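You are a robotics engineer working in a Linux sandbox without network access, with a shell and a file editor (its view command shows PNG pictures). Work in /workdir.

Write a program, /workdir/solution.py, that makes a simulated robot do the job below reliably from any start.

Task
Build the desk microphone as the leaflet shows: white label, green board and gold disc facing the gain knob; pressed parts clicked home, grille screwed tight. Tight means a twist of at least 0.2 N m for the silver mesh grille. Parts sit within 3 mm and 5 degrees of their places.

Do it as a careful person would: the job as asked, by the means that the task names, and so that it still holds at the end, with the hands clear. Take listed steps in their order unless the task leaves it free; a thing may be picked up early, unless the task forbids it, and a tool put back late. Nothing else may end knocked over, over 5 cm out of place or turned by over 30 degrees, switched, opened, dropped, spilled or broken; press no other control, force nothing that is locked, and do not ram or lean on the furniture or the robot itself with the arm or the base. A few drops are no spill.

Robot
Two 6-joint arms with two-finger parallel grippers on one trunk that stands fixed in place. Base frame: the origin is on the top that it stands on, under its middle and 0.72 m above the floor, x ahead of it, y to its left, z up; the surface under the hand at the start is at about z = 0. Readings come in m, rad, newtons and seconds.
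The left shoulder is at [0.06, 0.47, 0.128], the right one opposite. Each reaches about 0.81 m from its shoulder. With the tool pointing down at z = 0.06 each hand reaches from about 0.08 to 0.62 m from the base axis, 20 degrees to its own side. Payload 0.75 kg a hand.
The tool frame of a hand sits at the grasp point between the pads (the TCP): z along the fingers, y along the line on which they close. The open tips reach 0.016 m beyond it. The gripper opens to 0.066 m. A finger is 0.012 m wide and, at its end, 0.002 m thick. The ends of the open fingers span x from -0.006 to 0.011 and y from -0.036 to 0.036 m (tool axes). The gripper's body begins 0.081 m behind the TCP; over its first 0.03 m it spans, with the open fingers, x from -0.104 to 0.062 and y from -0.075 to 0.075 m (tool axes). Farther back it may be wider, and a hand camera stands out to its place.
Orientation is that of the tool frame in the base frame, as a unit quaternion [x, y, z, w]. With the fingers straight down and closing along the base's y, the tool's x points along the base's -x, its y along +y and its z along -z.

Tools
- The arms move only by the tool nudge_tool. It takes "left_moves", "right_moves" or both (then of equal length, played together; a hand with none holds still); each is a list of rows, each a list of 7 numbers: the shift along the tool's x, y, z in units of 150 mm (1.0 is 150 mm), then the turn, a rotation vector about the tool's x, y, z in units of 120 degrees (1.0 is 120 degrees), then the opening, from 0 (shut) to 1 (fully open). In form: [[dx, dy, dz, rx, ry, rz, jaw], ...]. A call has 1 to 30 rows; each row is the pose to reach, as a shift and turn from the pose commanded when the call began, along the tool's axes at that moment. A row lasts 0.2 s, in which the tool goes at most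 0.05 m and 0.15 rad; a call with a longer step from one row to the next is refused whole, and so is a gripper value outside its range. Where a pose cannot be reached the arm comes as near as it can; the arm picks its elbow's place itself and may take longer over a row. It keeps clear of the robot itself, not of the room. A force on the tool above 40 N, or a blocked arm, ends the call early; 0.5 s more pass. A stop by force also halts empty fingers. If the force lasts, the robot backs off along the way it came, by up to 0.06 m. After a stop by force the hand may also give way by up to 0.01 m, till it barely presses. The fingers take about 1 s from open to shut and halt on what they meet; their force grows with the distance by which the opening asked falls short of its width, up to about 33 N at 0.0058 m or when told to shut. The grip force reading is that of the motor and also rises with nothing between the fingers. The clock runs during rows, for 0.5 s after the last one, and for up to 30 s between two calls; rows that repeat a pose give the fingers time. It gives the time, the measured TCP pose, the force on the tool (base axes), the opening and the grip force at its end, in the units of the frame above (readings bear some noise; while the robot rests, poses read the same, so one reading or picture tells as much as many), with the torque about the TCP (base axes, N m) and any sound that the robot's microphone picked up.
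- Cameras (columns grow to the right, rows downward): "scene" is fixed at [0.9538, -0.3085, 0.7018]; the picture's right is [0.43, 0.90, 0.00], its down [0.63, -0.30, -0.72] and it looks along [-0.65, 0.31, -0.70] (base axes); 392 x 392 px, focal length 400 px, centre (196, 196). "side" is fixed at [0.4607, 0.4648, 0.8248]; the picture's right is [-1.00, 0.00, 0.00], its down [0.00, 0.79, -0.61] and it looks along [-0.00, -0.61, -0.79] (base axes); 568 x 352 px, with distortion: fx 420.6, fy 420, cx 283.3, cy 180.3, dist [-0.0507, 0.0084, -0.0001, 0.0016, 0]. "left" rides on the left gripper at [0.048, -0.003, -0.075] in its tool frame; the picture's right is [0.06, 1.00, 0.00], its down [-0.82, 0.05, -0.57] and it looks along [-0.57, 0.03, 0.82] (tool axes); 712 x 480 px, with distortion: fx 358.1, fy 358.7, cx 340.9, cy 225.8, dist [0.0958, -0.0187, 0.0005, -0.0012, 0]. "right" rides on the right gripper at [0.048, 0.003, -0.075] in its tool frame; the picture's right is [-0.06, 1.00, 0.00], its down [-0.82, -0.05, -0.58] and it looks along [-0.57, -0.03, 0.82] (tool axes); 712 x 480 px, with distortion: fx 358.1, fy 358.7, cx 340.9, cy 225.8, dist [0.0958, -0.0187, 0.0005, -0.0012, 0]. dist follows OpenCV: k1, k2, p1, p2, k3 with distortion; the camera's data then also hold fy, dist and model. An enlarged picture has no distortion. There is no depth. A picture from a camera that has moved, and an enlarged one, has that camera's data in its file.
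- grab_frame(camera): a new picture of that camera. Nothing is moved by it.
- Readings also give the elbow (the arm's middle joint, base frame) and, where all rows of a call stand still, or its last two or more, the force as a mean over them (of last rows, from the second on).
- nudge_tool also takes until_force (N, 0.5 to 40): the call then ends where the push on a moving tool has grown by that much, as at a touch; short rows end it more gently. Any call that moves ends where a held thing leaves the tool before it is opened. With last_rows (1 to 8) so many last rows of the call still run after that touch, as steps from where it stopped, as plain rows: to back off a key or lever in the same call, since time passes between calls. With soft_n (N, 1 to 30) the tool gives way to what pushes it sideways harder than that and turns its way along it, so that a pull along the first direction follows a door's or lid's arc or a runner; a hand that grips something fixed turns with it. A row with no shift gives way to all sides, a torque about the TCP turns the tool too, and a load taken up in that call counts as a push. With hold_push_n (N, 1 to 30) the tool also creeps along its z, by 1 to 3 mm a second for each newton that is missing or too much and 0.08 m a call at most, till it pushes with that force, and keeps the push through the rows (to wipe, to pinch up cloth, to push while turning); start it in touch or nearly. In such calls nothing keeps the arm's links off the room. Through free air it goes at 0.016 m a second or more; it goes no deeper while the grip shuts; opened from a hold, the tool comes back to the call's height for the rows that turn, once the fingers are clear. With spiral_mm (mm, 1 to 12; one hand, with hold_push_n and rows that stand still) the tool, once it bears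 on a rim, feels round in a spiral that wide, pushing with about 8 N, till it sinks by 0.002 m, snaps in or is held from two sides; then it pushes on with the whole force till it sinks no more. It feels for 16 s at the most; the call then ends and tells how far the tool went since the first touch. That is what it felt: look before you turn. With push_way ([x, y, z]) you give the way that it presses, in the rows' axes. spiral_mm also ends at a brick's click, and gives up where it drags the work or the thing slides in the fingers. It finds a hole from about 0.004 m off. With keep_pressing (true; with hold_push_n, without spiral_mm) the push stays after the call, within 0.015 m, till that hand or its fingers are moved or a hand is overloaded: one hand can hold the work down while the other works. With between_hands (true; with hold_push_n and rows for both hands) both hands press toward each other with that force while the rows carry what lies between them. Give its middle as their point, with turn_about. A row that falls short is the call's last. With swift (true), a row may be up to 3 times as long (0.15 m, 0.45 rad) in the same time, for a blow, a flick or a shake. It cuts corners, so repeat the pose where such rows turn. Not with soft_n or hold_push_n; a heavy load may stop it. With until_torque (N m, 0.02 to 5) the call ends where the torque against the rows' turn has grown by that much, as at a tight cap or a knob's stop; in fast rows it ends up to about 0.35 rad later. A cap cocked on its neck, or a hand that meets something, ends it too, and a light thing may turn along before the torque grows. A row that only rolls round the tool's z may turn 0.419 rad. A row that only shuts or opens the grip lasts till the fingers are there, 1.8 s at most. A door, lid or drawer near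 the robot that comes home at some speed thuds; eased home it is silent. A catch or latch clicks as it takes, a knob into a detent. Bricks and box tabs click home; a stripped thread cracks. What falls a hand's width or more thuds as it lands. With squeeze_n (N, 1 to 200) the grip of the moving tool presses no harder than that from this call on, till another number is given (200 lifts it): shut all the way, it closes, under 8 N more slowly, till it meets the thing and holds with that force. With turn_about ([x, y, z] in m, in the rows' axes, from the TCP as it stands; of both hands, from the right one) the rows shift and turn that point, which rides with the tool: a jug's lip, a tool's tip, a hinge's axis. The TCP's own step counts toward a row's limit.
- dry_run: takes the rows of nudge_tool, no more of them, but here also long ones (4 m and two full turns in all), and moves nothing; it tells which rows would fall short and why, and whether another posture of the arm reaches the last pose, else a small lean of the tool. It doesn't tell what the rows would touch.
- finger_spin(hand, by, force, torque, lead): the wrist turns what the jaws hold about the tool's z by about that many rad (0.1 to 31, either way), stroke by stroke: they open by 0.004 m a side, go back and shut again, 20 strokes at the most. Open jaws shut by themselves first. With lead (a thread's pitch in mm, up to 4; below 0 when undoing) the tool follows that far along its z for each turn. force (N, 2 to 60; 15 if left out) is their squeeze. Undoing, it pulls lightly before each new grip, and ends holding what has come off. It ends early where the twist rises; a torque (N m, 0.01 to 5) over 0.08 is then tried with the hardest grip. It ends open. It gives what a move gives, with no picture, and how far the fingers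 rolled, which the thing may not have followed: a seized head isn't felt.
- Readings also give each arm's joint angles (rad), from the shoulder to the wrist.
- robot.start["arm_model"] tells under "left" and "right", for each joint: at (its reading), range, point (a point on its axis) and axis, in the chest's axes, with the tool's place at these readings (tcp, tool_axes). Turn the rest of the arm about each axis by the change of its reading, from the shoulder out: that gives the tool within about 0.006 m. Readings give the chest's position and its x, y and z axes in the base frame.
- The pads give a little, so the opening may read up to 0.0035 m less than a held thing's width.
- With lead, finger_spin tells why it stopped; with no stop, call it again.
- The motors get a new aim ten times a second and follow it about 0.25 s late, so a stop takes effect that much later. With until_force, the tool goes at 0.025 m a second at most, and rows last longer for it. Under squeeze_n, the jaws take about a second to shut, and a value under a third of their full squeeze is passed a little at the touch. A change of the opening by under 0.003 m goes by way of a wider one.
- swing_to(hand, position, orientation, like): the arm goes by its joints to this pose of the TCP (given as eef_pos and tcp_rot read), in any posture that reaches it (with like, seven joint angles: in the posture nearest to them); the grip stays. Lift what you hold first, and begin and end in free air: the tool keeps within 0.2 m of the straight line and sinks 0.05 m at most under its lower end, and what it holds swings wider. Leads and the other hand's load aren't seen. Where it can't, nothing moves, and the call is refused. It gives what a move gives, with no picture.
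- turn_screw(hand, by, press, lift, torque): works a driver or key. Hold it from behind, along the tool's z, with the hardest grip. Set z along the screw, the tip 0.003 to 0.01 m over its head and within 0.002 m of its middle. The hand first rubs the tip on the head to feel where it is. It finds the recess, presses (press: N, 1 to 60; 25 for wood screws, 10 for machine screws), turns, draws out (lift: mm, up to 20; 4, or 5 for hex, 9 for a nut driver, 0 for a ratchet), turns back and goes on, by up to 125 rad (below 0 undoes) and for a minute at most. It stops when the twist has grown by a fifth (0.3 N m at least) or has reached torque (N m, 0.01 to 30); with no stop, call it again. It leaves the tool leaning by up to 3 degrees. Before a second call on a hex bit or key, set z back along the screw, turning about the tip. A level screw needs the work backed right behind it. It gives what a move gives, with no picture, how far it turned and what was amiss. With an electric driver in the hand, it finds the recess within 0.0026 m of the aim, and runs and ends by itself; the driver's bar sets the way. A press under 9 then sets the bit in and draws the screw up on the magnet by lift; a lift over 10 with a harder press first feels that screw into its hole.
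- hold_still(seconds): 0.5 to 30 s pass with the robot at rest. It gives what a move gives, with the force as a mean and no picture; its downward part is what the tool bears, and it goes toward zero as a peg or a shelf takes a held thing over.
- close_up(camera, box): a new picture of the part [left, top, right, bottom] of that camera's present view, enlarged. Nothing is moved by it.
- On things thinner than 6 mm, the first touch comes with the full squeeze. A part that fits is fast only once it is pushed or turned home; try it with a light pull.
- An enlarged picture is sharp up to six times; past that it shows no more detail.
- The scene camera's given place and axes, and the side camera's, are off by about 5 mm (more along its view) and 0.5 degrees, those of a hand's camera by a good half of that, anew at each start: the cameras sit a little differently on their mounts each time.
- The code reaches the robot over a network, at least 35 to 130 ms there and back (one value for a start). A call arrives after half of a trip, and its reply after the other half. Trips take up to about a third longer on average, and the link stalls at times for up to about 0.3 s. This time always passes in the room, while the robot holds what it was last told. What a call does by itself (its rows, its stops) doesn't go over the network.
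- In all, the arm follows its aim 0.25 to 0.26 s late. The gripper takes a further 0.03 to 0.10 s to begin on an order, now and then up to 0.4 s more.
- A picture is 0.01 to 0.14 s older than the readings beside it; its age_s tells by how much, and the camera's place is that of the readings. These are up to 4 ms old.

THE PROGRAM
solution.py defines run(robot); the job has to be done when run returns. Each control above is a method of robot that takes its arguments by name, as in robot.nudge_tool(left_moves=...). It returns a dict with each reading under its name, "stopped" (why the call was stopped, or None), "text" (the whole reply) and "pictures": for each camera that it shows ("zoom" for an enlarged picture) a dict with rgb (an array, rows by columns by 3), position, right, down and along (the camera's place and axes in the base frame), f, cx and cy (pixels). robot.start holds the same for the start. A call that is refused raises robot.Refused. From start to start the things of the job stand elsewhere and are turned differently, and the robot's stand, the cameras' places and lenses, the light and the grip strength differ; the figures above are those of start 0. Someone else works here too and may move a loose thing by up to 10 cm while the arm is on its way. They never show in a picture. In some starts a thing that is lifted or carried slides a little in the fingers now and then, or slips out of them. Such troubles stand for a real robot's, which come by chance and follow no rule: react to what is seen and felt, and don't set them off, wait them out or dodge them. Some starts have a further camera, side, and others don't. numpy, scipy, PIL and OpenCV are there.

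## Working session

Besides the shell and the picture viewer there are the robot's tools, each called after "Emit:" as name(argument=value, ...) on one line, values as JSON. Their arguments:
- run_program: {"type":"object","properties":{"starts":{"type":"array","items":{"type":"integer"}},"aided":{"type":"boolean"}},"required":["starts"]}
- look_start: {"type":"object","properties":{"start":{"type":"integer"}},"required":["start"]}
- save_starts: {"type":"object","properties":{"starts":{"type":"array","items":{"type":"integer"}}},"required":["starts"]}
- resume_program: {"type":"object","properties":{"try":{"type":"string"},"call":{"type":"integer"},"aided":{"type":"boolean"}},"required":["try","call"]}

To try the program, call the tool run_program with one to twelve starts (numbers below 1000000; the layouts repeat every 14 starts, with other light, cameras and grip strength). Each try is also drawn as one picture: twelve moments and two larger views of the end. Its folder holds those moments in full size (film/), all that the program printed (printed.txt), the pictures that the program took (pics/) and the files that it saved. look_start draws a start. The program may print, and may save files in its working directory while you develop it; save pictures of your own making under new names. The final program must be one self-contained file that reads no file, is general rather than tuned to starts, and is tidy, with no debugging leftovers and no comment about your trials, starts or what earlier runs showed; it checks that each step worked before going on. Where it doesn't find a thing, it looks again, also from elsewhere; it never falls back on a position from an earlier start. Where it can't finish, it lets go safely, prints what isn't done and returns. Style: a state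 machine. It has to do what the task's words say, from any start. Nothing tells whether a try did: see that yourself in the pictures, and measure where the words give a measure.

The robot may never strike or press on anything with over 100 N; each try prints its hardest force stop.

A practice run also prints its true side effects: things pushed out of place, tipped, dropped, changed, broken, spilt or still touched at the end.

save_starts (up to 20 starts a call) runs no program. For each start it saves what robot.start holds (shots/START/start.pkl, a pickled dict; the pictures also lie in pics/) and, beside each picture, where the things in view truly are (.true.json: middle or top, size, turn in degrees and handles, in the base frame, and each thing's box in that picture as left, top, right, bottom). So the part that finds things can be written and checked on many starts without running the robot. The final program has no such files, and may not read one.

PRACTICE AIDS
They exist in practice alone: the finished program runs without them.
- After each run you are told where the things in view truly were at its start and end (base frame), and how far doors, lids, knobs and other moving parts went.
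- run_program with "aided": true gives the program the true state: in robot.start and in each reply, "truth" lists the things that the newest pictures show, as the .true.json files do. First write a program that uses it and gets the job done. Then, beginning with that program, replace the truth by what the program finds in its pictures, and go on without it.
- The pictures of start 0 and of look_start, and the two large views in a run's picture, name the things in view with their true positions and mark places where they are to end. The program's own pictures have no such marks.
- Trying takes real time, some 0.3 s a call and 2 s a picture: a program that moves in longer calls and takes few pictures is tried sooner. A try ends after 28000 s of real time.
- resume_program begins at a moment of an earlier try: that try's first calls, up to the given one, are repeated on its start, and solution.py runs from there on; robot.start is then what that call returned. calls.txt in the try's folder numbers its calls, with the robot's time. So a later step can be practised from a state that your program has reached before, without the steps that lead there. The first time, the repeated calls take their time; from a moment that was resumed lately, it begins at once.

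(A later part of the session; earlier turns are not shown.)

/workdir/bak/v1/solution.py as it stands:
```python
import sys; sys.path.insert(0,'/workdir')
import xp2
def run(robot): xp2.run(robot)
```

View /workdir/pics/d.png

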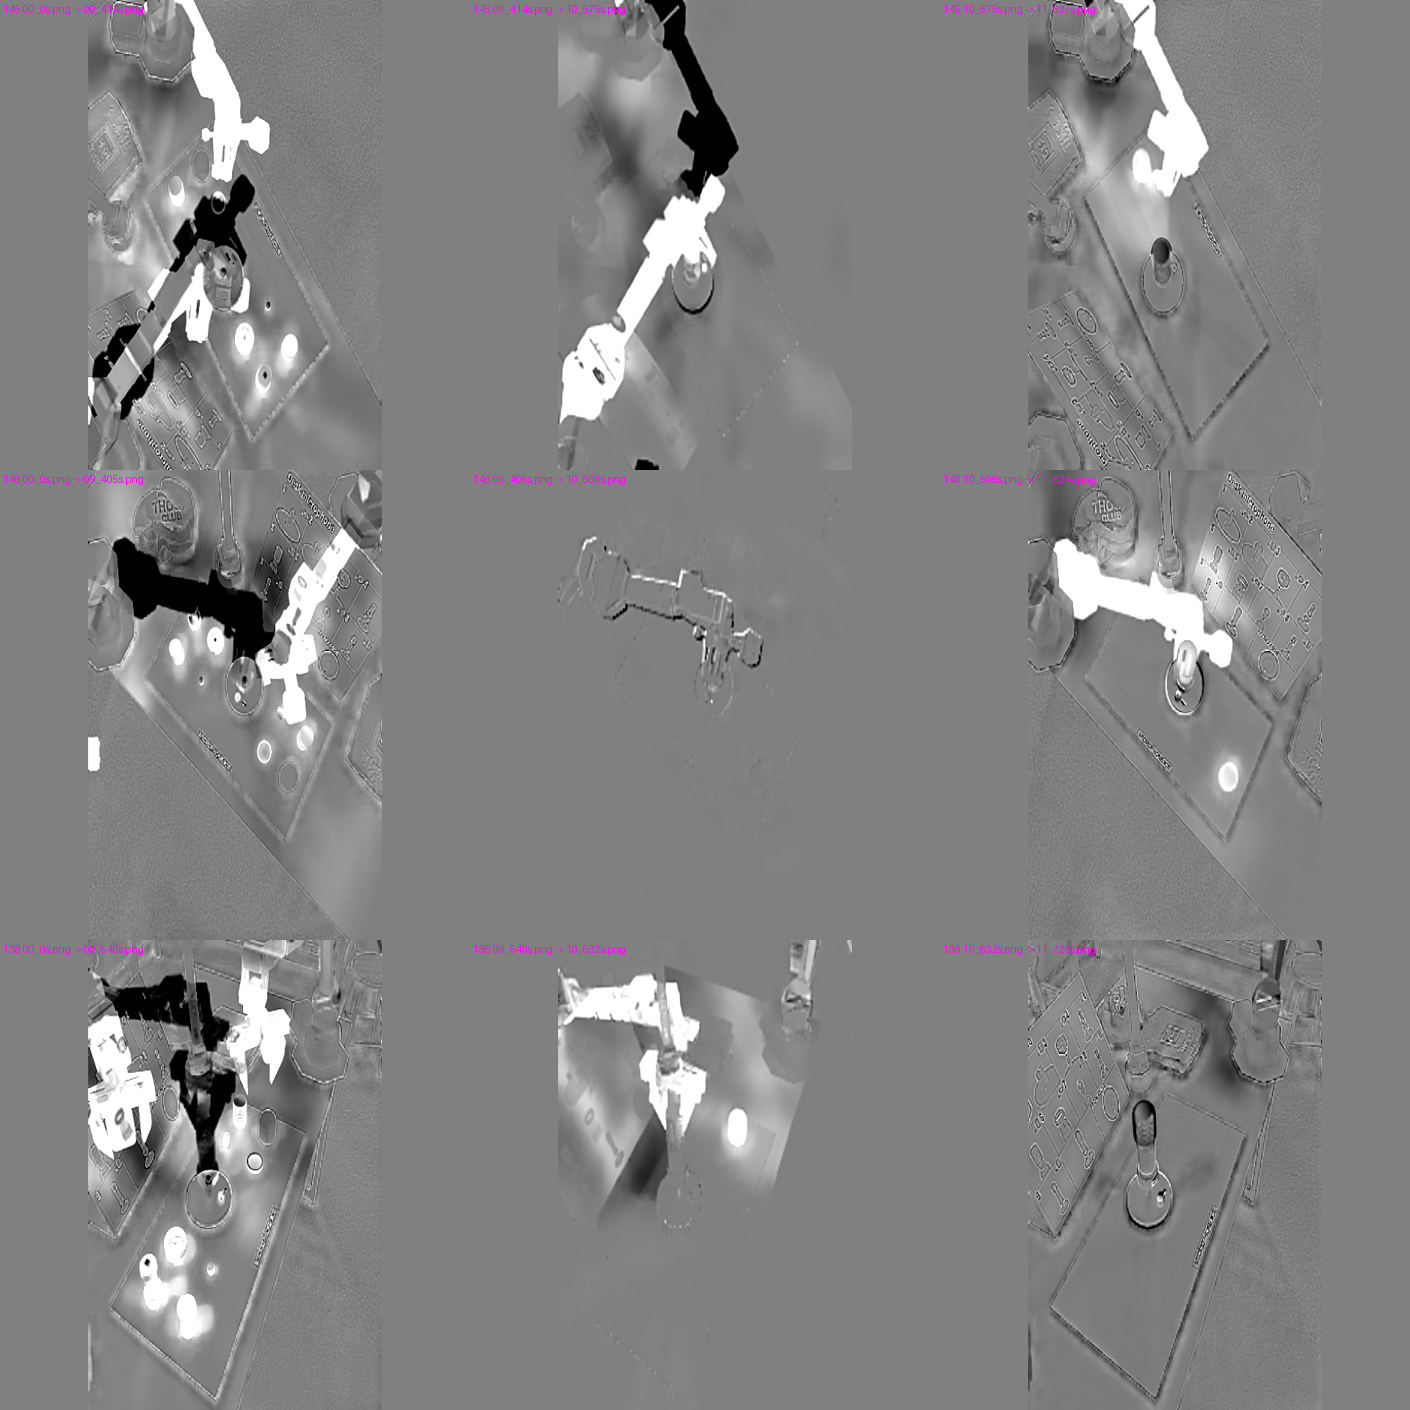

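View /workdir/pics/m138.png

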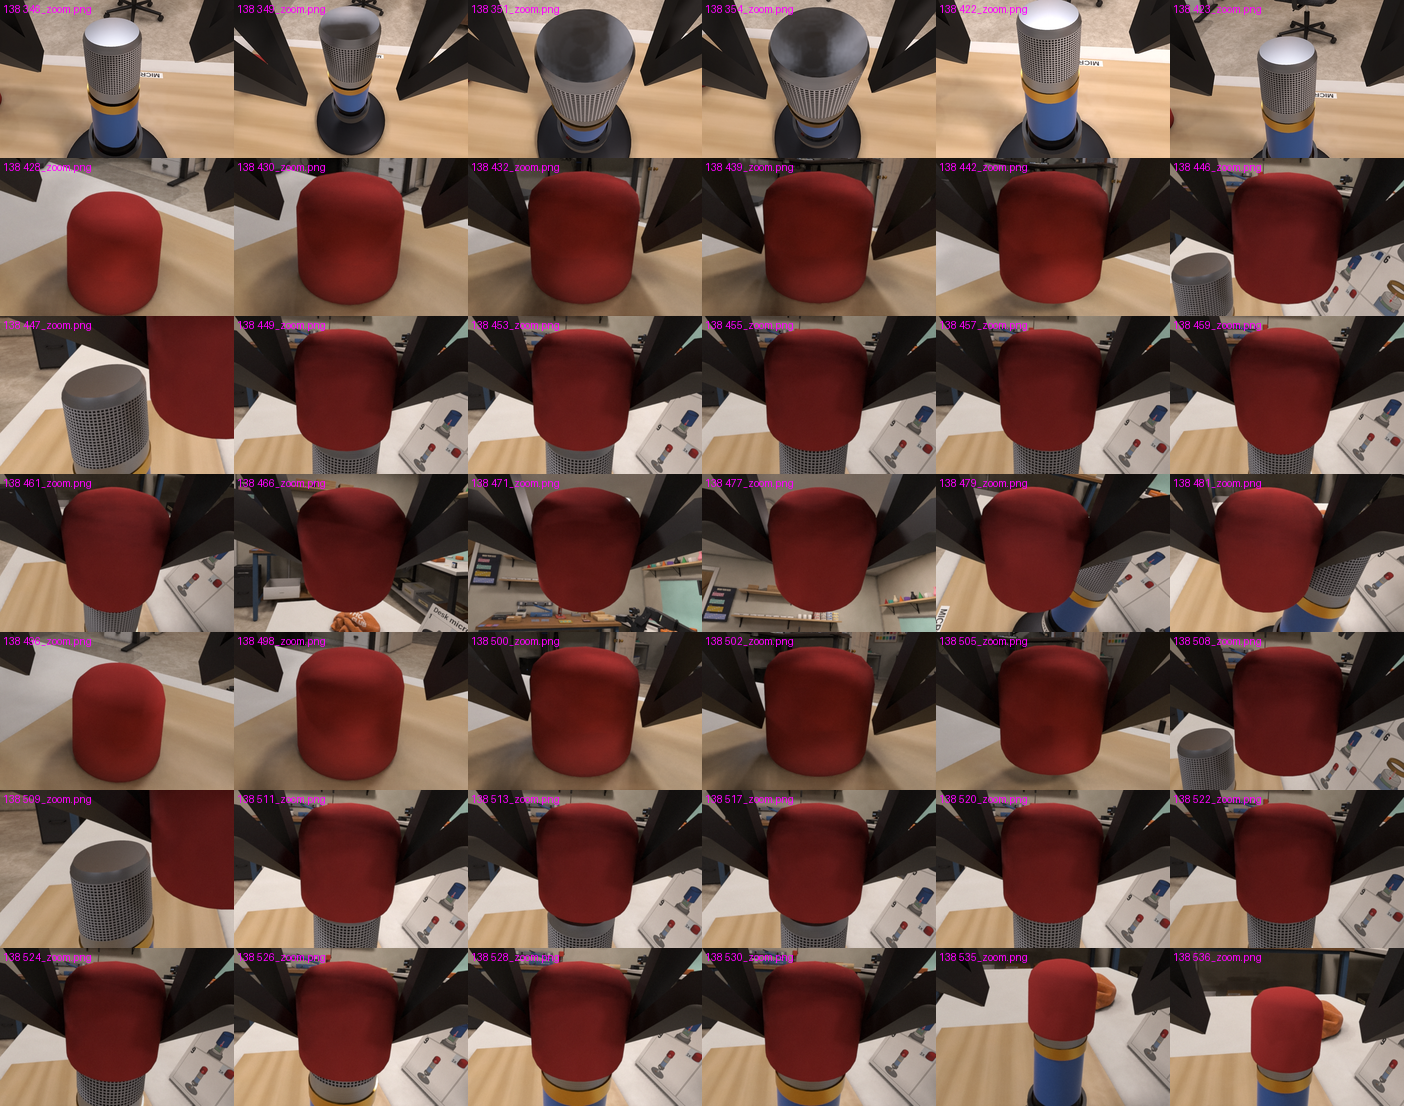

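```bash
cd /workdir && cmp solution.py bak/v9/solution.py && echo identical && python3 -m py_compile solution.py && wc -l solution.py && grep -nE "open\(|pickle|truth|imread|imwrite|np\.load" solution.py; ls -d */ | head -30; ls -dt tries/* 2>/dev/null | head -3
```

```text
identical
2029 solution.py
__pycache__/
bak/
pics/
runs/
shots/
start0/
```

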